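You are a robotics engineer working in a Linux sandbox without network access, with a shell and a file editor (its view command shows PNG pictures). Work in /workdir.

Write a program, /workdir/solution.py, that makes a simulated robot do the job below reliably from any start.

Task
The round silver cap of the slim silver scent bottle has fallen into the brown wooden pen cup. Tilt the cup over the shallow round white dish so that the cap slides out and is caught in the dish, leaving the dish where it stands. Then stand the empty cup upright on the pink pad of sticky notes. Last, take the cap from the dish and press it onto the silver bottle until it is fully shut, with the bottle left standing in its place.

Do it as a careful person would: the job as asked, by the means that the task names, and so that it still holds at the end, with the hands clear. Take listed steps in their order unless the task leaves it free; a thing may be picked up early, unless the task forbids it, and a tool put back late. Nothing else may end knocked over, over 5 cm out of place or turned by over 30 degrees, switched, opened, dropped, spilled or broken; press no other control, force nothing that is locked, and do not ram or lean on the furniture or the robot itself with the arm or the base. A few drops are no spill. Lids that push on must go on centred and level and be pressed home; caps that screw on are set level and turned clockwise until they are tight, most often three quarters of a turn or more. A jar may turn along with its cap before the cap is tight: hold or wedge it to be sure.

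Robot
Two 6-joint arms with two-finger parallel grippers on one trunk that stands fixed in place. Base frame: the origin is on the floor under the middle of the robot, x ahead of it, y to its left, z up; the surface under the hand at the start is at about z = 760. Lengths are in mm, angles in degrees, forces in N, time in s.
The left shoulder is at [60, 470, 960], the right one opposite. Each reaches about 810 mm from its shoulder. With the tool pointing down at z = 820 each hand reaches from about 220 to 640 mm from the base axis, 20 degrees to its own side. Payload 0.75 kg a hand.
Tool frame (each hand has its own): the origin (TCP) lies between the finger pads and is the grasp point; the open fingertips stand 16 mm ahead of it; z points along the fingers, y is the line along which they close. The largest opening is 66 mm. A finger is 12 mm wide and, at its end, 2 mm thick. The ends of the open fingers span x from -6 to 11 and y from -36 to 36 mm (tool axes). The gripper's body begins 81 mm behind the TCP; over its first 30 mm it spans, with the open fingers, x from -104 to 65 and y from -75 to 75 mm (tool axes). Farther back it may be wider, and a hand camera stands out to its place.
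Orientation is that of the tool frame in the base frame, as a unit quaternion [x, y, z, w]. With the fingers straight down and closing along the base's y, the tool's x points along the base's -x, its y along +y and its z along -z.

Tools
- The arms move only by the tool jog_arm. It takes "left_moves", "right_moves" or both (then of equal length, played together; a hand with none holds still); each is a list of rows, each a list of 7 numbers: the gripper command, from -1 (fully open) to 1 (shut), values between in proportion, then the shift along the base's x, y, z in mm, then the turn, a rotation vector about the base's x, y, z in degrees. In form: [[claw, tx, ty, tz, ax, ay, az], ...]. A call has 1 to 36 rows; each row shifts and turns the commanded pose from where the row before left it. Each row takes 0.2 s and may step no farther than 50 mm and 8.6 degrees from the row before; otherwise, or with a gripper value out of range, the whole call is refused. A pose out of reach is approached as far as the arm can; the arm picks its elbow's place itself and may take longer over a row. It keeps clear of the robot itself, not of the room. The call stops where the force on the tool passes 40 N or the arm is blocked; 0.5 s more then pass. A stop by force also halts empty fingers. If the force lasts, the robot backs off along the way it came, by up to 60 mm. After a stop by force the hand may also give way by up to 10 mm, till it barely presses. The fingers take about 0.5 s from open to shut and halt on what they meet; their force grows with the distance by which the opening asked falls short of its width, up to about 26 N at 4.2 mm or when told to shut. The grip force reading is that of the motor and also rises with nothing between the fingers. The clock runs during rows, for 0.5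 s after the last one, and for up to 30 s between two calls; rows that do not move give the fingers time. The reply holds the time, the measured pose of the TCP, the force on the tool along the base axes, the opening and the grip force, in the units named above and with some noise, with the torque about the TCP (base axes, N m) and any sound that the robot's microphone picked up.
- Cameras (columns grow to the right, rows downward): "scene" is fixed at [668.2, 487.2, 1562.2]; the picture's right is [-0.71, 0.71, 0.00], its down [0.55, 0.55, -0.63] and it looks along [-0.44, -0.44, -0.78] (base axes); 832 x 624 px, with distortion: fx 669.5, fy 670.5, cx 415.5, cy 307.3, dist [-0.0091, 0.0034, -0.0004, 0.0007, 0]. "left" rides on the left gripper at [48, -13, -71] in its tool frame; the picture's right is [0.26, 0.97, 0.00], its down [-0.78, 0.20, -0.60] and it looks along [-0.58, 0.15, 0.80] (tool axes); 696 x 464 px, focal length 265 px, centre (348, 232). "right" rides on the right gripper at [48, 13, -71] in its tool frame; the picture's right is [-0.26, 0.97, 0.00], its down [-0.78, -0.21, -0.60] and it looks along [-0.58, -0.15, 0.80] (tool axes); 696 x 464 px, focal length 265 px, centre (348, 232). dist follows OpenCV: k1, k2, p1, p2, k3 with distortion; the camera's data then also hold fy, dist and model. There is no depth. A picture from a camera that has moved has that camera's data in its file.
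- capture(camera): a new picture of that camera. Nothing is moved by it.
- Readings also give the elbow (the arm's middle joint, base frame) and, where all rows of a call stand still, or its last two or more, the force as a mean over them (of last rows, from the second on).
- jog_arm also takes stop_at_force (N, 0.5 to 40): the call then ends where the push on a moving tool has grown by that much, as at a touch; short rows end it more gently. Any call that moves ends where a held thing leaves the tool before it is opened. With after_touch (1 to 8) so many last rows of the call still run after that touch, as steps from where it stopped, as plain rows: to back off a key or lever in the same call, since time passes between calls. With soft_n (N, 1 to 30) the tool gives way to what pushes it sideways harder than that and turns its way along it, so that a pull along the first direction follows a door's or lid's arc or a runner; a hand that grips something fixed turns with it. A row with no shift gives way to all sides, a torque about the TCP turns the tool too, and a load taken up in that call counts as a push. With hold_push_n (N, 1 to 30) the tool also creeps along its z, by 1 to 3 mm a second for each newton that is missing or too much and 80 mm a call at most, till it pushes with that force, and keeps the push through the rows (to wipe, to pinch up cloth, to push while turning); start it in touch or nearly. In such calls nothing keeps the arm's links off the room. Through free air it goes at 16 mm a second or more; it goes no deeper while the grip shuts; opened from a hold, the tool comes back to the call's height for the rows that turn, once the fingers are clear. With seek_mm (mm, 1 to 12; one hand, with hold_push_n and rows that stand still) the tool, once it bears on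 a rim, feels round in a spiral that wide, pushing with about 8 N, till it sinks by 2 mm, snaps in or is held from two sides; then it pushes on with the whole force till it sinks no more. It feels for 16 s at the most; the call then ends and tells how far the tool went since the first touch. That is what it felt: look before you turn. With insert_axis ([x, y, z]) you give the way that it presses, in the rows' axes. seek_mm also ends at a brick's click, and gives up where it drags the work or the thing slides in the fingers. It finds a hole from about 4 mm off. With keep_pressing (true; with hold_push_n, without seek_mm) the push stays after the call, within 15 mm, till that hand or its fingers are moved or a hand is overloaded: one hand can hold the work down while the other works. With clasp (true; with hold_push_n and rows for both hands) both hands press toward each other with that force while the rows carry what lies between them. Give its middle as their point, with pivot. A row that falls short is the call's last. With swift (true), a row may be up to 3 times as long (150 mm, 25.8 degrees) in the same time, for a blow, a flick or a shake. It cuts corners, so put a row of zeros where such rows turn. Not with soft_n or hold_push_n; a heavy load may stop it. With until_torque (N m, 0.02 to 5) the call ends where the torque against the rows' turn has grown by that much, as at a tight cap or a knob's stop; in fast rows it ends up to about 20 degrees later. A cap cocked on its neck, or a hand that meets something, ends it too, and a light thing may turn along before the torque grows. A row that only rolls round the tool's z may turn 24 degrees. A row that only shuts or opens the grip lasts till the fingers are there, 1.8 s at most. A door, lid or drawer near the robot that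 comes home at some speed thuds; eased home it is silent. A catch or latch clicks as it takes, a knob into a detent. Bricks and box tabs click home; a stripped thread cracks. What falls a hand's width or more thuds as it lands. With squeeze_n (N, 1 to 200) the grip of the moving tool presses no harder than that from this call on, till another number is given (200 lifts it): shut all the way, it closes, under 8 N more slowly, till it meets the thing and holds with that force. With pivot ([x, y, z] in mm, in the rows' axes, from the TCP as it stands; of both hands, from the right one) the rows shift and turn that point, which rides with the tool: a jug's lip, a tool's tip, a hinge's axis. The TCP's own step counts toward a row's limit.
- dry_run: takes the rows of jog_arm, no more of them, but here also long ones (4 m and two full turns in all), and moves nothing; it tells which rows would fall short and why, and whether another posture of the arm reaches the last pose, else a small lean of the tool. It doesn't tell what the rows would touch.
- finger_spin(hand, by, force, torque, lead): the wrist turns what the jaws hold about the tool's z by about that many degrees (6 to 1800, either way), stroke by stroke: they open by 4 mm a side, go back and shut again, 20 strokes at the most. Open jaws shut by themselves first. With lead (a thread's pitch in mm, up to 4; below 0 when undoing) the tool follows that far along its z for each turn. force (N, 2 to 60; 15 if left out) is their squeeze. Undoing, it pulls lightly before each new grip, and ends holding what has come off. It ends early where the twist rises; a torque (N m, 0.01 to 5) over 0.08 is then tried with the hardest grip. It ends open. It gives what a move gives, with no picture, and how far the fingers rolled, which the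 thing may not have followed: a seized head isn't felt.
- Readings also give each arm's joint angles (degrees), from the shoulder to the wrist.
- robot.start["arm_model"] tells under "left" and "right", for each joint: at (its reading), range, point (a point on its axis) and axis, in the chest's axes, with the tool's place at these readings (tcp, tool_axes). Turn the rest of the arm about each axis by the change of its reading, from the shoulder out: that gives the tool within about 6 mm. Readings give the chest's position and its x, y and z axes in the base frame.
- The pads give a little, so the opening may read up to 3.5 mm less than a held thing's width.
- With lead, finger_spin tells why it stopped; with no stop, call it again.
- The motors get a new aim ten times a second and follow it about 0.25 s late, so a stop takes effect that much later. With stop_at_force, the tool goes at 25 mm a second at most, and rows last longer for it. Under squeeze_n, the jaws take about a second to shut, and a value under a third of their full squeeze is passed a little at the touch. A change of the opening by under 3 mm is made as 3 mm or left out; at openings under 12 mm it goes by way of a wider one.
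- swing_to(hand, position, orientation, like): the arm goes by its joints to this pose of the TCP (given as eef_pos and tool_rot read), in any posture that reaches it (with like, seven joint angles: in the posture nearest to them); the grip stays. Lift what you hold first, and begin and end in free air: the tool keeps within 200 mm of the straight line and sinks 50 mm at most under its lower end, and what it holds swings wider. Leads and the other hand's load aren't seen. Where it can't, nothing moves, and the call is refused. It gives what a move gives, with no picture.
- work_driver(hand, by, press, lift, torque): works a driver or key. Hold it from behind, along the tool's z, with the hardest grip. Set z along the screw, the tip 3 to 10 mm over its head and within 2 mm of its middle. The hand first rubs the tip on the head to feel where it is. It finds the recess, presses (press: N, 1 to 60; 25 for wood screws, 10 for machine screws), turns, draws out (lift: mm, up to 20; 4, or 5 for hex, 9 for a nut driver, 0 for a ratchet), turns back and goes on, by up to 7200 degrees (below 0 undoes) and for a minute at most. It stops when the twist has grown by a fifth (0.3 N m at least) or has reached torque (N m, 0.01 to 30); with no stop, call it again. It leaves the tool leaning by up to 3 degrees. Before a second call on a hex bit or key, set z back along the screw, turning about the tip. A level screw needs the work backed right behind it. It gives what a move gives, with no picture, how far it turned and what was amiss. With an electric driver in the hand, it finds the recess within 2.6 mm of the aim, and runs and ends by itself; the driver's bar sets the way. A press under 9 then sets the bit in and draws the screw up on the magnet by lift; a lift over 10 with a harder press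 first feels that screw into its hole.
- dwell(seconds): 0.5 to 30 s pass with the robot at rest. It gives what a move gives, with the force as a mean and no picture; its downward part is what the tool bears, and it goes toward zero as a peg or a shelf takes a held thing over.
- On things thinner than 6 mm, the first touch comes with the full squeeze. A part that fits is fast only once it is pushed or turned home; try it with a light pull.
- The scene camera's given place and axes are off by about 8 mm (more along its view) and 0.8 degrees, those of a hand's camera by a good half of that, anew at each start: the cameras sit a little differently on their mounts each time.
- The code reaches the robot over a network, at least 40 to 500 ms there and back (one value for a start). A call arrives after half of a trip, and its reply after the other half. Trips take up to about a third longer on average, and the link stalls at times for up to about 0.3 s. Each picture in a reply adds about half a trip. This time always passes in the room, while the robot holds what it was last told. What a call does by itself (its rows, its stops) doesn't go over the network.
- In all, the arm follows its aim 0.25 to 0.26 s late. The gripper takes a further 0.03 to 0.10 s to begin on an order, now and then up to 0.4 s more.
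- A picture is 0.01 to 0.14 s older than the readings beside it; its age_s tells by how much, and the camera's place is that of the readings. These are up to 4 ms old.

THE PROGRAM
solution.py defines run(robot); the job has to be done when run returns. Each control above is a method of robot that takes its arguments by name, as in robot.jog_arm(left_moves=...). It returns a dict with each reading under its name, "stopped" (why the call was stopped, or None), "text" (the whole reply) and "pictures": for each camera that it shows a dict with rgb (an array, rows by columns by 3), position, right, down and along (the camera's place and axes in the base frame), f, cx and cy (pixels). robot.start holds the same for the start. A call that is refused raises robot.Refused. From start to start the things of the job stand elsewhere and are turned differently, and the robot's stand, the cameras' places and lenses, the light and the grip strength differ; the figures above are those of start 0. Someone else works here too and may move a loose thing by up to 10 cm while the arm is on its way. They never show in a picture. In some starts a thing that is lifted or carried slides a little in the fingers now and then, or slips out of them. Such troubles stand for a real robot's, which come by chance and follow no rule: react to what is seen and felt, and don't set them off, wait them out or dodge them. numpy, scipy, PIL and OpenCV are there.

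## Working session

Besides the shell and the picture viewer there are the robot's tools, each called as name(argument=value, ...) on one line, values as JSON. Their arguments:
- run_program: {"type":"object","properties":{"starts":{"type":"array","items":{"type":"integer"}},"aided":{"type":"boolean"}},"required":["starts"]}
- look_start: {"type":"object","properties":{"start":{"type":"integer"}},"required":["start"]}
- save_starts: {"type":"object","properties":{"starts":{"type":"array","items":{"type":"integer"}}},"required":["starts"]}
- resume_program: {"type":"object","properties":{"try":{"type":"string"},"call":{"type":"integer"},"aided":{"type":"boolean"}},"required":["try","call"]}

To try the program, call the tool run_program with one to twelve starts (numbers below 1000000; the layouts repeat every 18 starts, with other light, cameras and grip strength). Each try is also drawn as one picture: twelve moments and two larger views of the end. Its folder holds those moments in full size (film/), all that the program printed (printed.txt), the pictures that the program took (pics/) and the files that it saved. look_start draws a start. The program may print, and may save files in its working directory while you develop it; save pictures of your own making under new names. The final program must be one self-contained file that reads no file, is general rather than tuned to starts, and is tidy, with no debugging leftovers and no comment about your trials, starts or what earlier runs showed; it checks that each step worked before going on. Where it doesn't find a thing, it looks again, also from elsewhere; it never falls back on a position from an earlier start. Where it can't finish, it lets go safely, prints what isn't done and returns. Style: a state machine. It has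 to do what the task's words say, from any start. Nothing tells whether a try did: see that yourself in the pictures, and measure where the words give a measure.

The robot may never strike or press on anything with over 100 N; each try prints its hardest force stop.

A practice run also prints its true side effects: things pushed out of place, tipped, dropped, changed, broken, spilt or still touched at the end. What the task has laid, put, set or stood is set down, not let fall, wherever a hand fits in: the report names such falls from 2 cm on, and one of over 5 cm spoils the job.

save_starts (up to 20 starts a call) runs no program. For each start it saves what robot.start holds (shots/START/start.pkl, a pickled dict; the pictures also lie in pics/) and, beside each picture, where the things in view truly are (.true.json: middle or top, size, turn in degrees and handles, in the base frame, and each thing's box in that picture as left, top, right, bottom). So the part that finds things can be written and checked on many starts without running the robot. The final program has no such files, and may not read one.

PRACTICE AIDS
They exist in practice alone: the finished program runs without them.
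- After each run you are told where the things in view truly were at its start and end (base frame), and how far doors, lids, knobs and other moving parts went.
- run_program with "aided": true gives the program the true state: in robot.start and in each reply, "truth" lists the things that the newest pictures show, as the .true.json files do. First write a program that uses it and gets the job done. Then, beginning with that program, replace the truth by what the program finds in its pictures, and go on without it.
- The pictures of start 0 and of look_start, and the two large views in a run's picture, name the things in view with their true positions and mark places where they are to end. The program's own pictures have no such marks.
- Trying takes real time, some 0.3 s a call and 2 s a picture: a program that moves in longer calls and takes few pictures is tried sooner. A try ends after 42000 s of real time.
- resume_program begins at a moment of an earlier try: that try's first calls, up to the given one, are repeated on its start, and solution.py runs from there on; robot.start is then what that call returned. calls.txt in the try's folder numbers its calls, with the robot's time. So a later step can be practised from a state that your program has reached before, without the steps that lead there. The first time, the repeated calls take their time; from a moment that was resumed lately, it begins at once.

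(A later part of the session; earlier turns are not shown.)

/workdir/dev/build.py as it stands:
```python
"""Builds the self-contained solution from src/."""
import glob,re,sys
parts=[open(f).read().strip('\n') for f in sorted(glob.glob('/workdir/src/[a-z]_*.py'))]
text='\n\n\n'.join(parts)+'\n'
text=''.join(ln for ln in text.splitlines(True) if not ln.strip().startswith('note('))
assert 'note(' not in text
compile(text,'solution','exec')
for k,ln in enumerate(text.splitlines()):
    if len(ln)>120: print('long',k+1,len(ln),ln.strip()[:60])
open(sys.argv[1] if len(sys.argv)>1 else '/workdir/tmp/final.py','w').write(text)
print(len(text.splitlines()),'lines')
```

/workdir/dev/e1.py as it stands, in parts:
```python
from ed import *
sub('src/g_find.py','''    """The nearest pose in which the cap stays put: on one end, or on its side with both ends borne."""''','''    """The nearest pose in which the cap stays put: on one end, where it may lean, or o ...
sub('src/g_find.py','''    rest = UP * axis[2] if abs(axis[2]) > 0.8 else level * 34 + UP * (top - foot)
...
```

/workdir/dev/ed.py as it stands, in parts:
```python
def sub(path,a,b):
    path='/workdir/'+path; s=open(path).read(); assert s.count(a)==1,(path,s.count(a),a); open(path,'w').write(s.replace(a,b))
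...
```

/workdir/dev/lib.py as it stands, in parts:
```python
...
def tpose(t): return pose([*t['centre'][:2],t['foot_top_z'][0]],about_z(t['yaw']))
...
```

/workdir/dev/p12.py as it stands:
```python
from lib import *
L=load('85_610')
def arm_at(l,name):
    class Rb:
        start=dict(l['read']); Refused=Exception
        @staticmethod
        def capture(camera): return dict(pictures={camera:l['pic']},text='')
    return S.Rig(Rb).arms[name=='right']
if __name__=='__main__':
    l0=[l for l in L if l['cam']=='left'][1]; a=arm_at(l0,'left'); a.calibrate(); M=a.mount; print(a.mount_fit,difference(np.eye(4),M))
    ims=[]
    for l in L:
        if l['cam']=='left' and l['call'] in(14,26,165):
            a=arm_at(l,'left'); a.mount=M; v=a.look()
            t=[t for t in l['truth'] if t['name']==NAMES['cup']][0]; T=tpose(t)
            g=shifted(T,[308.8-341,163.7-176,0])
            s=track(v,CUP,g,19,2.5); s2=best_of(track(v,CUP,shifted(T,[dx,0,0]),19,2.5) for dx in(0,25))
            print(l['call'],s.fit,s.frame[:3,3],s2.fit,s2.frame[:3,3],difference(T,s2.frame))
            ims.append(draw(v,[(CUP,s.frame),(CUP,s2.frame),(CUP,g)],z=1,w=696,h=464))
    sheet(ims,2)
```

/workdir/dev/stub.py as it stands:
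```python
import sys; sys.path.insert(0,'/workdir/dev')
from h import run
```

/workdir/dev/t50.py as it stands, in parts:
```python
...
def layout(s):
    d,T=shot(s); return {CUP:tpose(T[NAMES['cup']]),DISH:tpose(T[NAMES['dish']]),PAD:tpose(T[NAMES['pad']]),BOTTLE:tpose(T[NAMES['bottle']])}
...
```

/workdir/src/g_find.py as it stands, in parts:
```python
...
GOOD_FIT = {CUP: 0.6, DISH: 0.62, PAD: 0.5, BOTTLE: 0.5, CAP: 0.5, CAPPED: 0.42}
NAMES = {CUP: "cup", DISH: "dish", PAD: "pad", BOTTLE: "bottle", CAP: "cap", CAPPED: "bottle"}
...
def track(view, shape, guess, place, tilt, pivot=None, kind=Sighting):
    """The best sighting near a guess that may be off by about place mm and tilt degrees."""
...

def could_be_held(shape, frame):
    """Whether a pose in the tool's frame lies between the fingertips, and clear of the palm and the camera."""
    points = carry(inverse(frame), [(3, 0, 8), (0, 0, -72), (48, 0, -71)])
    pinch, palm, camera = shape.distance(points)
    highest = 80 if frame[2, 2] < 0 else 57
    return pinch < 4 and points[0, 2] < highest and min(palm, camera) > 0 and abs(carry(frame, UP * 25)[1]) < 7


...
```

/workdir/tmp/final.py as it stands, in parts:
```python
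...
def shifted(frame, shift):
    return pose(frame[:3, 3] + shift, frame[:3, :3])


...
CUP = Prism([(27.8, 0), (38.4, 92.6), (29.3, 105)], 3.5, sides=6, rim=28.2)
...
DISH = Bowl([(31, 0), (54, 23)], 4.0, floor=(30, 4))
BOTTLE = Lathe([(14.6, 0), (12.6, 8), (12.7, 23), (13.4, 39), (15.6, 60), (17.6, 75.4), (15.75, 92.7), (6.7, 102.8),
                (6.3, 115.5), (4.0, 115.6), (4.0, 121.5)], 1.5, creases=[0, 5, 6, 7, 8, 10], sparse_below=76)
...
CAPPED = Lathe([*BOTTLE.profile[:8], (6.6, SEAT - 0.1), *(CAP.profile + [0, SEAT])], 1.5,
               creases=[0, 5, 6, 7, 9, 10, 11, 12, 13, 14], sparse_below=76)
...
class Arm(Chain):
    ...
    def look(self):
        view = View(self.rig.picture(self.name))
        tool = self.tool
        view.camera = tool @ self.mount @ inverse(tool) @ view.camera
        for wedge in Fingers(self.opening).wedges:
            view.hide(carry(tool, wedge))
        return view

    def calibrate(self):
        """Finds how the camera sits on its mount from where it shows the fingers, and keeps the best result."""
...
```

View /workdir/tmp/m.png

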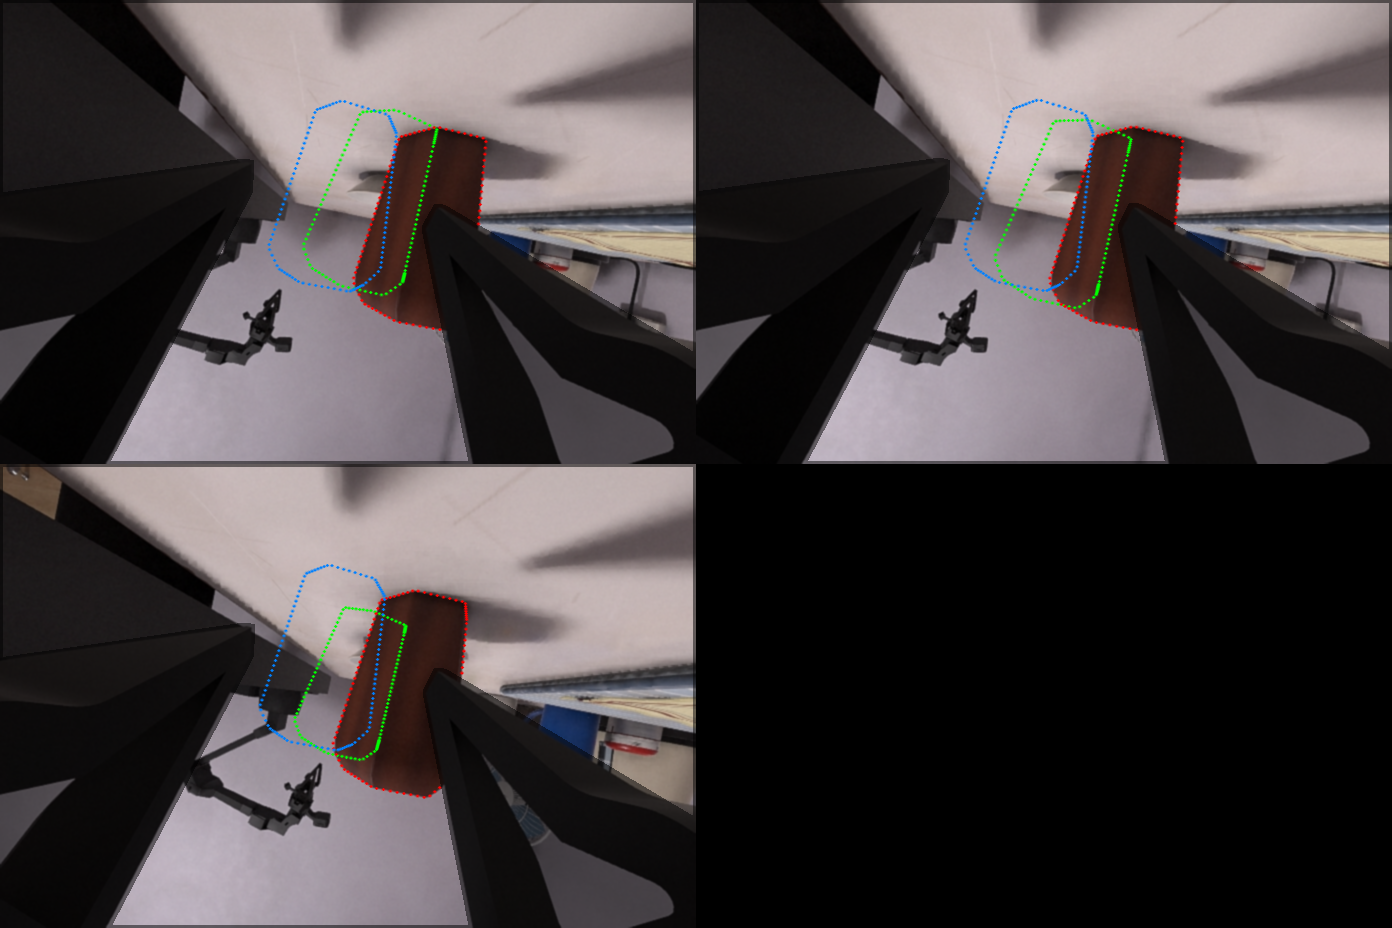

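```bash
cd /workdir/dev; cat ed.py; grep -n "track(" ../src/i_gauge.py ../src/j_job.py ../src/h_table.py; grep -n "def take_cup" -A22 ../src/j_job.py
```

```text
def sub(path,a,b):
    path='/workdir/'+path; s=open(path).read(); assert s.count(a)==1,(path,s.count(a),a); open(path,'w').write(s.replace(a,b))
def between(path,a,b,new):
    path='/workdir/'+path; s=open(path).read(); assert s.count(a)==1,(path,s.count(a),a); i=s.index(a); j=s.index(b,i+len(a)) if b else len(s); open(path,'w').write(s[:i]+new+s[j:])
../src/i_gauge.py:31:        seen = track(watcher.look(), BOTTLE, standing(self.bottle), 19, 3.5)
../src/i_gauge.py:43:            return track(view, BOTTLE, self.bottle, doubt, 1 + doubt / 12, pivot=UP * NECK)
../src/i_gauge.py:44:        found = [track(view, BOTTLE, shifted(self.bottle, shift * (2 + doubt)), 2, 3, pivot=UP * NECK)
../src/i_gauge.py:77:        caps = [track(view, CAP, shifted(expected, sideways * shift), 2.5, 2, pivot=np.zeros(3))
../src/i_gauge.py:81:        bottle = track(view, BOTTLE, self.watched, 2, 1, pivot=UP * NECK)
../src/j_job.py:111:                seen = track(view, support, place, doubt, 2)
../src/j_job.py:232:            seen = track(arm.look(), CUP, cup, doubt, 2.5)
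../src/j_job.py:282:        dish = track(view, DISH, self.layout[DISH], 5, 0.7).frame
../src/j_job.py:307:        seen = track(view, CUP, pose(cup[:3, 3], align(cup[:3, 2], support[:3, 2]) @ cup[:3, :3]), 9, 3)
../src/j_job.py:322:        seen = track(view, PAD, under, 10, 2)
../src/j_job.py:379:                view.hide(carry(track(view, BOTTLE, layout[BOTTLE], 15, 2).frame, BOTTLE.hull))
../src/j_job.py:394:        seen = track(view, DISH, self.layout[DISH], 15, 2)
../src/j_job.py:444:            seen = track(view, CAP, cap, doubt, 3, kind=GlitteringSighting)
../src/j_job.py:599:            seen = track(view, CAPPED, bottle, doubt, 2, pivot=UP * CAPPED.height)
../src/j_job.py:601:            if seen.fit < 0.7 and track(view, BOTTLE, bottle, doubt, 2, pivot=UP * NECK).fit > seen.fit + 0.15:
../src/h_table.py:79:            known = track(view, other, place, 19, 2)
../src/h_table.py:82:                apart = track(view, shape, found, 15, 2).frame - known.frame
../src/h_table.py:93:            seen = track(view, shape, before, 5, 0.7)
228:    def take_cup(self):
229-        arm, cup = self.arm, self.layout[CUP]
230-        held = inverse(self.plan.end) @ cup
231-        for step, doubt in ((1, 19), (2, 4), (3, 3), (3, 2)):
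232-            seen = track(arm.look(), CUP, cup, doubt, 2.5)
233-            note("cup", seen, difference(cup, seen.frame))
234-            if seen.fit < GOOD_FIT[CUP]:
235-                raise self.layout.miss(CUP)
236-            cup = seen.frame
237-            self.layout.measured(CUP, cup)
238-            arm.move(cup_approach(cup @ inverse(held), cup[:3, 2])[step], 8, within=2)
239-        self.cup_home = cup[:3, 3]
240-        self.done.discard(STOOD)
241-        self.pick_up(CUP, held, 20)
242-        lean = turn_vector(align(arm.held[:3, 2], UP))
243-        if size(lean) > 60:
244-            arm.move(shifted(turned(arm.tool, turn(lean - 50 * unit(lean)), arm.tool[:3, 3]), UP * 30), 8)
245-        return self.next_step()
246-
247-    def reach_dish(self):
248-        plan = cup_pour(self.arm, self.room(), self.arm.load, self.layout[DISH])
249-        if not plan:
250-            return self.put_cup_down
```

```bash
cd /workdir/dev; python3 - <<'E'
from ed import *
sub('src/g_find.py','''def could_be_held(shape, frame):''','''def seek(view, shape, guess, place, tilt, pivot=None):
    """Like track, but a first look that fails is widened, since the errors of scene and hand may add up."""
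    seen = track(view, shape, guess, place, tilt, pivot)
    if place >= 15 and seen.fit < GOOD_FIT[shape]:
        farther = track(view, shape, guess, 33, tilt, pivot)
        if farther.merit > GOOD_FIT[shape] + 0.15:
            return farther
    return seen


def could_be_held(shape, frame):''')
sub('src/j_job.py','seen = track(view, support, place, doubt, 2)','seen = seek(view, support, place, doubt, 2)')
sub('src/j_job.py','seen = track(arm.look(), CUP, cup, doubt, 2.5)','seen = seek(arm.look(), CUP, cup, doubt, 2.5)')
sub('src/j_job.py','seen = track(view, DISH, self.layout[DISH], 15, 2)','seen = seek(view, DISH, self.layout[DISH], 15, 2)')
sub('src/j_job.py','seen = track(view, CAPPED, bottle, doubt','seen = seek(view, CAPPED, bottle, doubt')
sub('src/j_job.py','and track(view, BOTTLE, bottle, doubt','and seek(view, BOTTLE, bottle, doubt')
sub('src/i_gauge.py','seen = track(watcher.look(), BOTTLE','seen = seek(watcher.look(), BOTTLE')
sub('src/h_table.py','known = track(view, other, place, 19, 2)','known = seek(view, other, place, 19, 2)')
E
cat > p13.py <<'E'
from p12 import *
l0=[l for l in L if l['cam']=='left'][1]; a=arm_at(l0,'left'); a.calibrate(); M=a.mount
for l in L:
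    if l['cam']=='left' and l['call'] in(14,26,38,55,96):
        a=arm_at(l,'left'); a.mount=M; v=a.look()
        t=[t for t in l['truth'] if t['name']==NAMES['cup']][0]; T=tpose(t)
        g=shifted(T,[308.8-341,163.7-176,0]); t0=time.time()
        s=seek(v,CUP,g,19,2.5); print(l['call'],s.fit,s.share,s.frame[:3,3],time.time()-t0)
E
python3 p13.py; grep -h -E "^[0-9]+ (pad|dish|capped|post|bottle) <" ../runs/085*/dbg.txt | head -0; for s in 640 669 691; do echo == $s; grep -v -E "tilt|push|lift " ../runs/085_start$s/dbg.txt | sed -n '/-- reach_bottle/,/-- find_cap/p' | cut -c1-170 | head -24; done
```

```text
14 1.325604223683035 0.8085106382978723 [360.9  185.86 766.54] 11.792754650115967
26 1.3250618388394335 0.8085106382978723 [360.73 186.01 766.84] 11.195410251617432
38 1.319853728448811 0.8085106382978723 [360.85 186.12 766.81] 12.146047592163086
55 1.2997859823910831 0.7978723404255319 [361.27 187.13 766.2 ] 11.98176097869873
96 1.3025840398362158 0.7978723404255319 [361.27 186.7  766.43] 11.415468454360962
== 640
-- reach_bottle 82 217.1
-- lay_cap 82 217.1
82 plan left [ 19.  36.  96.  40.  30. -80.] spare 3 pitch 60 rest=20 | 
84 load <1.01/0.59 [526.5 253.  843.9] h-64 t122> [ 0.1 -0.4  0.1] [ 0.6 -0.2  0.3] 23.50 | cap [532.0, 238.0, 831.0] t124
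84 dish <0.78/0.60 [534.5 245.  762.3] h143 t3> | dish [530.0, 246.0, 772.0] t0
86 load <1.02/0.60 [524.5 259.4 817.8] h-62 t121> [0.4 0.  0.2] [1.1 0.8 0.6] 23.50 | cap [532.0, 243.0, 806.0] t122
86 dish <0.98/0.61 [533.8 246.9 762.7] h138 t3> | dish [530.0, 246.0, 772.0] t0
88 load <1.02/0.60 [524.5 262.  808. ] h-60 t120> [-0.  -0.4 -0.5] [-0.  -0.4 -0. ] 23.50 | cap [533.0, 245.0, 796.0] t121
88 dish <0.83/0.61 [533.1 247.7 762.9] h141 t3> | dish [530.0, 246.0, 772.0] t0
   [call 89 jog_arm stopped in row 3 (left hand): the force on the tool changed by as much as was asked; the commanded pose now lies on the row's line, as far along as th
91 down [-8.1 13.9 36.8] [-15.1, 7.0, 11.0] | cup [442.0, 404.0, 822.0] t0 pad [445.0, 408.0, 765.0] t0 cap [534.0, 244.0, 788.0] t121
-- find_cap 93 242.9
-- reach_bottle 108 269.8
108 plan left [ 37.  42. 103. -22. -56.  12.] spare 46 pitch 0 heading=306 | 
112 load <0.69/0.69 [500.  147.5 885.2] h-52 t24> [-1.1 -0.3 -3.9] [ 0.   7.4 -0.8] 23.50 | cap [518.0, 146.0, 892.0] t27
112 bottle <0.53/0.82 [497.3  37.3 778.3] h88 t4> [  2.4 103.   -9.7] | [  8.  93. 113.] t27 b0
-- reach_bottle 112 283.8
112 plan left [ 37.  46. 101. -20. -66.   9.] spare 39 pitch -7 heading=306 | 
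114 load <0.70/0.69 [502.2 144.6 873.8] h-52 t18> [ 0.   0.1 -0.1] [-0.1  0.5 -0.6] 23.50 | cap [518.0, 143.0, 881.0] t20
114 bottle <0.47/0.81 [499.2  39.2 779.6] h99 t5> [  4.5  96.2 -22.2] | [  8.  90. 102.] t20 b0
-- post_watcher 114 294.2
114 plan right [ 43.  33.  87.  56.  19. -68.] spare 9 pitch 40  | 
117 post <0.65/1.00 [513.   55.2 762.6] h-59 t0> | 
-- bring_cap_over 117 311.8
== 669
-- reach_bottle 86 189.0
-- lay_cap 86 189.0
86 plan left [ 45.  51.  68.  26.  36. 132.] spare 4 pitch 59 rest=19 | 
89 load <0.65/0.68 [460.9   7.  836.6] h-77 t109> [-1.7  0.4  2.5] [ 0.1 -0.  -0.1] 23.20 | cap [462.0, -15.0, 833.0] t107
89 dish <1.12/0.51 [466.6  -3.3 758.1] h89 t4> | dish [466.0, -8.0, 772.0] t0
91 load <0.61/0.69 [461.2  14.9 807.1] h-75 t105> [-0.4  0.4 -0.1] [-0.2 -0.2  0.2] 23.20 | cap [464.0, -7.0, 806.0] t103
91 dish <1.14/0.54 [466.3  -3.4 758.7] h82 t6> | dish [466.0, -8.0, 772.0] t0
94 load <0.57/0.67 [462.3  15.5 797.1] h-75 t106> [ 0.1 -0.   0.1] [ 0.1 -0.6 -0.1] 23.20 | cap [466.0, -6.0, 797.0] t103
94 dish <1.10/0.58 [466.6  -3.4 758.8] h81 t6> | dish [466.0, -8.0, 772.0] t0
95 down [-5.3 18.2 25.9] [1.3, -2.8, 5.8] | cup [444.0, 291.0, 822.0] t0 pad [443.0, 295.0, 765.0] t0 cap [464.0, -6.0, 784.0] t102
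-- find_cap 97 215.7
-- reach_bottle 117 258.1
117 plan right [ 20.  27. 125. -47. -58.  20.] spare 61 pitch 11 heading=59 | 
   [REFUSED swing_to it found no way there; nothing moved [ 20.7  13.8   0.   96.8 -72.3 -10.5  88.6] ]
122 load <0.62/0.76 [ 473.5 -255.8  893. ] h56 t15> [ 0.7 -0.1  0.1] [-0.  -2.   0.1] 23.90 | cap [486.0, -256.0, 908.0] t17
122 bottle <0.71/0.75 [ 463.1 -174.1  764.1] h160 t2> [ 13.7 -82.9  12.2] | [ 15. -78. 129.] t17 b0
-- post_watcher 122 270.9
122 plan left [59. 46. 64. -3. 20.  3.] spare 13 pitch 40  | 
126 post <0.67/1.00 [ 475.9 -170.3  753.2] h-40 t2> | 
-- bring_cap_over 126 291.2
129 load <0.60/0.76 [ 461.5 -201.3  901.5] h65 t17> [-0.2 -0.1  0.6] [ 0.1 -0.2 -0.4] 23.90 | cap [474.0, -200.0, 917.0] t19
129 bottle <0.72/0.54 [ 464.3 -175.1  765.4] h176 t1> [ -0.1 -26.4  19.3] | [  3. -22. 138.] t19 b0
130 cross <0.43/0.77 [ 477.1 -197.9  888.3] h48 t19> <0.68/1.00 [ 476.  -170.5  753.1] h-39 t2> 0.84 [ -0.5 -27.1  19.3] | [  3. -22. 137.] t19 b0
-- hook_cap 130 301.8
== 691
-- reach_bottle 94 209.2
-- lay_cap 94 209.2
94 plan left [ 35.  29. 123. -73. -29.  39.] spare 2 pitch 45 rest=19 | 
98 load <0.89/0.71 [367.2 165.4 823. ] h-74 t91> [ 0.5  0.2 -0.1] [-0.2  0.1 -0.2] 23.10 | cap [368.0, 144.0, 818.0] t92
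98 dish <0.71/0.68 [379.3 141.5 765.7] h41 t2> | dish [375.0, 143.0, 772.0] t0
100 load <0.85/0.69 [372.7 161.1 809.1] h-75 t90> [-0.2 -0.  -0.4] [ 0.1 -0.1  0.1] 23.10 | cap [373.0, 139.0, 804.0] t92
100 dish <0.87/0.67 [378.8 144.  766.5] h71 t3> | dish [375.0, 143.0, 772.0] t0
102 load <0.88/0.69 [374.4 162.  798.1] h-75 t90> [-0.1 -0.1  0.2] [ 0.1 -0.   0.1] 23.10 | cap [374.0, 140.0, 793.0] t92
102 dish <0.98/0.66 [379.4 144.1 766.6] h73 t3> | dish [375.0, 143.0, 772.0] t0
103 down [-4.1 18.7 19.4] [-6.7, 4.5, 10.3] | cup [363.0, 499.0, 822.0] t0 pad [361.0, 501.0, 765.0] t0 cap [375.0, 141.0, 781.0] t92
-- find_cap 105 228.6
-- reach_bottle 134 282.3
134 plan left [ 43.  43.  86. -58. -39.  42.] spare 39 pitch 14 heading=283 | 
138 load <0.68/0.75 [476.5  28.8 892. ] h-74 t26> [ 0.3 -0.4 -4.1] [ 0.2  8.1 -1. ] 23.10 | cap [474.0, 16.0, 901.0] t28
138 bottle <0.66/0.86 [458.6 -58.2 773.3] h64 t4> [14.3 79.7  2.2] | [ 18.  69. 122.] t28 b0
-- reach_bottle 138 293.0
138 plan left [ 43.  47.  87. -48. -48.  32.] spare 33 pitch 6 heading=283 | 
140 load <0.76/0.73 [477.5  26.1 890.3] h-78 t17> [ 0.2 -0.2 -0.8] [-0.1 -0.3  0.7] 23.10 | cap [473.0, 14.0, 900.0] t20
140 bottle <0.64/0.82 [461.5 -57.3 774.4] h75 t5> [13.3 73.5 -0.4] | [ 17.  67. 121.] t20 b0
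-- post_watcher 140 302.6
140 plan right [ 61.  13. 122.  88. -22. -68.] spare 19 pitch 40  | 
145 post <0.49/1.00 [458.2 -68.9 756.4] h-4 t6> | 
-- bring_cap_over 145 317.6
148 load <0.62/0.75 [476.8 -16.8 915.9] h-68 t13> [-1.5  0.1  1.7] [-0.   0.9  0.2] 23.10 | cap [471.0, -26.0, 926.0] t15
```

```bash
cd /workdir/dev; python3 build.py; cd ..; cp dev/stub.py solution.py
```

```text
2405 lines
```

run_program(starts=[610,619,646,660,636,615,625,635,678,674], aided=true)

```text
start 610: the program ran to its end; ended at 362 s after 168 calls; force stops 0; side effects: none; picture: runs/086_start610/film.png
truly, at the start (base frame, mm): wooden pen cup middle [341.0, 176.0, 812.0], turned -26.0 degrees; trinket dish middle [355.0, 47.0, 772.0], turned -10.0 degrees; sticky notes middle [302.0, 380.0, 765.0], turned 169.0 degrees; silver scent bottle middle [420.0, -135.0, 819.0], turned 121.0 degrees; silver bottle cap middle [341.0, 176.0, 787.0], turned -26.0 degrees; mug middle [595.0, -280.0, 807.0], turned -80.0 degrees; mug middle [665.0, -180.0, 807.0], turned -125.0 degrees; mobile phone middle [525.0, 475.0, 765.0], turned 76.0 degrees; teaspoon middle [490.0, -320.0, 767.0], turned -78.0 degrees; creased handkerchief middle [668.0, 147.0, 777.0], its own corners [[526.0, 285.0, 778.0], [528.0, 26.0, 780.0], [793.0, 20.0, 777.0], [791.0, 279.0, 781.0]], 100% lying open
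truly, at the end (base frame, mm): wooden pen cup middle [303.0, 371.0, 822.0], turned -39.0 degrees; trinket dish middle [355.0, 47.0, 772.0], turned -10.0 degrees; sticky notes middle [302.0, 380.0, 765.0], turned 169.0 degrees; silver scent bottle middle [419.0, -135.0, 819.0], turned 121.0 degrees; silver bottle cap middle [419.0, -135.0, 886.0], turned -114.0 degrees; teaspoon middle [490.0, -320.0, 767.0], turned -78.0 degrees; mobile phone middle [525.0, 475.0, 765.0], turned 76.0 degrees
truly, parts that move: dial turns from 0 (shut) to 355 (open) degrees: 0 at the start, 0 to 0 on the way, 0 at the end; kettle switch turns from 0 (shut) to 14 (open) degrees: 0 at the start, 0 to 0 on the way, 0 at the end
+++

start 619: the program ran to its end; ended at 474 s after 221 calls; force stops 0; side effects: none; picture: runs/086_start619/film.png
truly, at the start (base frame, mm): wooden pen cup middle [330.0, 295.0, 812.0], turned 45.0 degrees; trinket dish middle [375.0, 143.0, 772.0], turned -117.0 degrees; sticky notes middle [361.0, 501.0, 765.0], turned 121.0 degrees; silver scent bottle middle [456.0, -53.0, 819.0], turned 171.0 degrees; spray bottle trigger middle [664.0, -474.0, 985.0], turned to -0.0 degrees (shut 0.0, open 20.0); sponge middle [540.0, -510.0, 776.0]; lid middle [670.0, -360.0, 970.0], turned -90.0 degrees; spray bottle middle [670.0, -510.0, 895.0], turned -80.0 degrees; water bottle middle [670.0, -360.0, 866.0], turned -90.0 degrees; teaspoon middle [490.0, -220.0, 767.0], turned -78.0 degrees; lid middle [705.0, -250.0, 913.0], turned 35.0 degrees; mobile phone middle [525.0, 575.0, 765.0], turned 76.0 degrees; desk fan vanes middle [825.0, -431.0, 1025.0], turned to 0.0 degrees (shut 0.0, open 180.0); mug middle [595.0, -180.0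, 807.0], turned -80.0 degrees; coffee jar middle [705.0, -250.0, 841.0], turned 35.0 degrees
truly, at the end (base frame, mm): wooden pen cup middle [358.0, 497.0, 822.0], turned -176.0 degrees; trinket dish middle [375.0, 143.0, 772.0], turned -117.0 degrees; sticky notes middle [361.0, 501.0, 765.0], turned 121.0 degrees; silver scent bottle middle [455.0, -52.0, 819.0], turned 173.0 degrees; mobile phone middle [525.0, 575.0, 765.0], turned 76.0 degrees; sponge middle [540.0, -510.0, 776.0]
truly, parts that move: spray bottle trigger turns from 0 (shut) to 20 (open) degrees: -0 at the start, -0 to -0 on the way, -0 at the end; desk fan vanes turns from 0 (shut) to 180 (open) degrees: 0 at the start, 0 to 0 on the way, 0 at the end; dial turns from 0 (shut) to 355 (open) degrees: 0 at the start, 0 to 0 on the way, 0 at the end; kettle switch turns from 0 (shut) to 14 (open) degrees: 0 at the start, 0 to 0 on the way, 0 at the end
+++

start 646: the program ran to its end; ended at 368 s after 200 calls; force stops 0; side effects: none; picture: runs/086_start646/film.png
truly, at the start (base frame, mm): wooden pen cup middle [341.0, 176.0, 812.0], turned -26.0 degrees; trinket dish middle [355.0, 47.0, 772.0], turned -10.0 degrees; sticky notes middle [302.0, 380.0, 765.0], turned 169.0 degrees; silver scent bottle middle [420.0, -135.0, 819.0], turned 121.0 degrees; silver bottle cap middle [341.0, 176.0, 787.0], turned -26.0 degrees; mug middle [595.0, -280.0, 807.0], turned -80.0 degrees; mug middle [665.0, -180.0, 807.0], turned -125.0 degrees; teaspoon middle [490.0, -320.0, 767.0], turned -78.0 degrees; creased handkerchief middle [668.0, 147.0, 777.0], its own corners [[526.0, 285.0, 778.0], [528.0, 26.0, 780.0], [793.0, 20.0, 777.0], [791.0, 279.0,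 781.0]], 100% lying open; table ironing board middle [665.0, 150.0, 768.0], turned -90.0 degrees
truly, at the end (base frame, mm): wooden pen cup middle [302.0, 371.0, 822.0], turned -39.0 degrees; trinket dish middle [355.0, 47.0, 772.0], turned -10.0 degrees; sticky notes middle [302.0, 380.0, 765.0], turned 169.0 degrees; silver scent bottle middle [420.0, -135.0, 819.0], turned 121.0 degrees; silver bottle cap middle [420.0, -135.0, 886.0], turned 164.0 degrees; teaspoon middle [490.0, -320.0, 767.0], turned -78.0 degrees
truly, parts that move: dial turns from 0 (shut) to 355 (open) degrees: 0 at the start, 0 to 0 on the way, 0 at the end; kettle lid turns from 0 (shut) to 82 (open) degrees: -0 at the start, -0 to -0 on the way, -0 at the end; kettle switch turns from 0 (shut) to 14 (open) degrees: 0 at the start, 0 to 0 on the way, 0 at the end; spray bottle trigger turns from 0 (shut) to 20 (open) degrees: -0 at the start, -0 to -0 on the way, -0 at the end; desk fan vanes turns from 0 (shut) to 180 (open) degrees: 0 at the start, 0 to 0 on the way, 0 at the end; desk fan speed dial turns from 0 (shut) to 120 (open) degrees: 0 at the start, 0 to 0 on the way, 0 at the end
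+++

start 660: the program ran to its end; ended at 502 s after 223 calls; force stops 0; side effects: none; picture: runs/086_start660/film.png
truly, at the start (base frame, mm): wooden pen cup middle [433.0, 176.0, 812.0], turned 36.0 degrees; trinket dish middle [447.0, 10.0, 772.0], turned -36.0 degrees; sticky notes middle [460.0, 312.0, 765.0], turned -97.0 degrees; silver scent bottle middle [464.0, -138.0, 819.0], turned 40.0 degrees; silver bottle cap middle [433.0, 176.0, 787.0], turned 36.0 degrees; mug middle [645.0, -330.0, 807.0], turned -80.0 degrees
truly, at the end (base frame, mm): wooden pen cup middle [465.0, 307.0, 822.0], turned -155.0 degrees; trinket dish middle [446.0, 10.0, 772.0], turned -36.0 degrees; sticky notes middle [460.0, 312.0, 765.0], turned -97.0 degrees; silver scent bottle middle [463.0, -136.0, 819.0], turned 44.0 degrees
truly, parts that move: dial turns from 0 (shut) to 355 (open) degrees: 0 at the start, 0 to 0 on the way, 0 at the end; iron heat dial turns from 0 (shut) to 270 (open) degrees: 0 at the start, 0 to 0 on the way, 0 at the end; kitchen scale tare button slides from 0 (shut) to 2 (open) mm: -0 at the start, -0 to -0 on the way, -0 at the end; kettle switch turns from 0 (shut) to 14 (open) degrees: 0 at the start, 0 to 0 on the way, 0 at the end
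+++

start 636: the program ran to its end; ended at 441 s after 203 calls; force stops 0; side effects: none; picture: runs/086_start636/film.png
truly, at the start (base frame, mm): wooden pen cup middle [398.0, 193.0, 812.0], turned -29.0 degrees; trinket dish middle [425.0, 26.0, 772.0], turned 64.0 degrees; sticky notes middle [454.0, 423.0, 765.0], turned -52.0 degrees; silver scent bottle middle [404.0, -135.0, 819.0], turned -45.0 degrees; silver bottle cap middle [398.0, 193.0, 787.0], turned -29.0 degrees
truly, at the end (base frame, mm): wooden pen cup middle [459.0, 420.0, 822.0], turned 144.0 degrees; trinket dish middle [425.0, 26.0, 772.0], turned 64.0 degrees; sticky notes middle [454.0, 423.0, 765.0], turned -52.0 degrees; silver scent bottle middle [403.0, -134.0, 819.0], turned -40.0 degrees; silver bottle cap middle [403.0, -134.0, 886.0], turned 137.0 degrees
truly, parts that move: dial turns from 0 (shut) to 355 (open) degrees: 0 at the start, 0 to 0 on the way, 0 at the end; iron heat dial turns from 0 (shut) to 270 (open) degrees: 0 at the start, 0 to 0 on the way, 0 at the end
Setback in reach_dish: the left arm was stopped (stopped in row 7 (left hand): the held thing left the tool; t Setback in reach_bottle: the bottle is not where it was. +++

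start 615: the program ran to its end; ended at 328 s after 179 calls; force stops 0; side effects: none; picture: runs/086_start615/film.png
truly, at the start (base frame, mm): wooden pen cup middle [423.0, 146.0, 812.0], turned -28.0 degrees; trinket dish middle [466.0, -8.0, 772.0], turned 115.0 degrees; sticky notes middle [443.0, 295.0, 765.0], turned -96.0 degrees; silver scent bottle middle [471.0, -178.0, 819.0], turned -50.0 degrees; silver bottle cap middle [423.0, 146.0, 787.0], turned -29.0 degrees
truly, at the end (base frame, mm): wooden pen cup middle [447.0, 291.0, 822.0], turned 49.0 degrees; trinket dish middle [466.0, -8.0, 772.0], turned 115.0 degrees; sticky notes middle [443.0, 295.0, 765.0], turned -97.0 degrees; silver scent bottle middle [469.0, -177.0, 819.0], turned -46.0 degrees; silver bottle cap middle [469.0, -177.0, 886.0], turned -173.0 degrees
truly, parts that move: dial turns from 0 (shut) to 355 (open) degrees: 0 at the start, 0 to 0 on the way, 0 at the end
+++

start 625: the program ran to its end; ended at 397 s after 191 calls; force stops 0; side effects: none; picture: runs/086_start625/film.png
truly, at the start (base frame, mm): wooden pen cup middle [418.0, 260.0, 812.0], turned 153.0 degrees; trinket dish middle [347.0, 86.0, 772.0], turned 91.0 degrees; sticky notes middle [411.0, 409.0, 765.0], turned 82.0 degrees; silver scent bottle middle [457.0, -38.0, 819.0], turned -30.0 degrees; silver bottle cap middle [418.0, 260.0, 787.0], turned 153.0 degrees; mug middle [595.0, -230.0, 807.0], turned -80.0 degrees; teaspoon middle [490.0, -270.0, 767.0], turned -78.0 degrees
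truly, at the end (base frame, mm): wooden pen cup middle [409.0, 411.0, 822.0], turned -175.0 degrees; trinket dish middle [348.0, 84.0, 772.0], turned 91.0 degrees; sticky notes middle [411.0, 409.0, 765.0], turned 82.0 degrees; silver scent bottle middle [457.0, -38.0, 819.0], turned -30.0 degrees; mobile phone middle [525.0, 525.0, 765.0], turned 76.0 degrees; power bank middle [515.0, 625.0, 771.0], turned 108.0 degrees; sponge middle [540.0, -560.0, 776.0]
truly, parts that move: dial turns from 0 (shut) to 355 (open) degrees: 0 at the start, 0 to 0 on the way, 0 at the end; kitchen scale tare button slides from 0 (shut) to 2 (open) mm: -0 at the start, -0 to -0 on the way, -0 at the end; kettle lid turns from 0 (shut) to 82 (open) degrees: -0 at the start, -0 to -0 on the way, -0 at the end; kettle switch turns from 0 (shut) to 14 (open) degrees: 0 at the start, 0 to 0 on the way, 0 at the end; spray bottle trigger turns from 0 (shut) to 20 (open) degrees: -0 at the start, -0 to -0 on the way, -0 at the end
+++

start 635: the program ran to its end; ended at 478 s after 295 calls; force stops 0; side effects: none; picture: runs/086_start635/film.png
truly, at the start (base frame, mm): wooden pen cup middle [479.0, 24.0, 812.0], turned -53.0 degrees; trinket dish middle [406.0, -117.0, 772.0], turned -71.0 degrees; sticky notes middle [458.0, 144.0, 765.0], turned -135.0 degrees; silver scent bottle middle [514.0, -184.0, 819.0], turned -45.0 degrees; mobile phone middle [625.0, 275.0, 765.0], turned 76.0 degrees
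truly, at the end (base frame, mm): wooden pen cup middle [456.0, 141.0, 822.0], turned -38.0 degrees; trinket dish middle [406.0, -116.0, 772.0], turned -72.0 degrees; sticky notes middle [458.0, 144.0, 765.0], turned -135.0 degrees; silver scent bottle middle [512.0, -182.0, 819.0], turned -46.0 degrees
truly, parts that move: dial turns from 0 (shut) to 355 (open) degrees: 0 at the start, 0 to 0 on the way, 0 at the end
+++

start 678: the program ran to its end; ended at 347 s after 193 calls; force stops 0; side effects: none; picture: runs/086_start678/film.png
truly, at the start (base frame, mm): wooden pen cup middle [433.0, 176.0, 812.0], turned 36.0 degrees; trinket dish middle [447.0, 10.0, 772.0], turned -36.0 degrees; sticky notes middle [460.0, 312.0, 765.0], turned -97.0 degrees; silver scent bottle middle [464.0, -138.0, 819.0], turned 40.0 degrees; silver bottle cap middle [433.0, 176.0, 787.0], turned 36.0 degrees; mobile phone middle [575.0, 425.0, 765.0], turned 76.0 degrees; creased handkerchief middle [718.0, 97.0, 777.0], its own corners [[576.0, 235.0, 778.0], [578.0, -24.0, 780.0], [843.0, -30.0, 777.0], [841.0, 229.0, 781.0]], 100% lying open; table ironing board middle [715.0, 100.0, 768.0], turned -90.0 degrees
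truly, at the end (base frame, mm): wooden pen cup middle [459.0, 309.0, 822.0], turned 85.0 degrees; trinket dish middle [447.0, 10.0, 772.0], turned -36.0 degrees; sticky notes middle [460.0, 312.0, 765.0], turned -97.0 degrees; silver scent bottle middle [464.0, -138.0, 819.0], turned 41.0 degrees
truly, parts that move: dial turns from 0 (shut) to 355 (open) degrees: 0 at the start, 0 to 0 on the way, 0 at the end; kitchen scale tare button slides from 0 (shut) to 2 (open) mm: -0 at the start, -0 to -0 on the way, -0 at the end; kettle switch turns from 0 (shut) to 14 (open) degrees: 0 at the start, 0 to 0 on the way, 0 at the end
+++

start 674: the program ran to its end; ended at 279 s after 156 calls; force stops 0; side effects: none; picture: runs/086_start674/film.png
truly, at the start (base frame, mm): wooden pen cup middle [608.0, 241.0, 812.0], turned 174.0 degrees; trinket dish middle [498.0, 70.0, 772.0], turned -82.0 degrees; sticky notes middle [496.0, 363.0, 765.0], turned -142.0 degrees; silver scent bottle middle [436.0, -60.0, 819.0], turned -161.0 degrees
truly, at the end (base frame, mm): wooden pen cup middle [502.0, 366.0, 822.0], turned -176.0 degrees; trinket dish middle [498.0, 70.0, 772.0], turned -82.0 degrees; sticky notes middle [496.0, 363.0, 765.0], turned -142.0 degrees; silver scent bottle middle [437.0, -59.0, 819.0], turned -161.0 degrees
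truly, parts that move: dial turns from 0 (shut) to 355 (open) degrees: 0 at the start, 0 to 0 on the way, 0 at the end; spray bottle trigger turns from 0 (shut) to 20 (open) degrees: -0 at the start, -0 to -0 on the way, -0 at the end
+++
```

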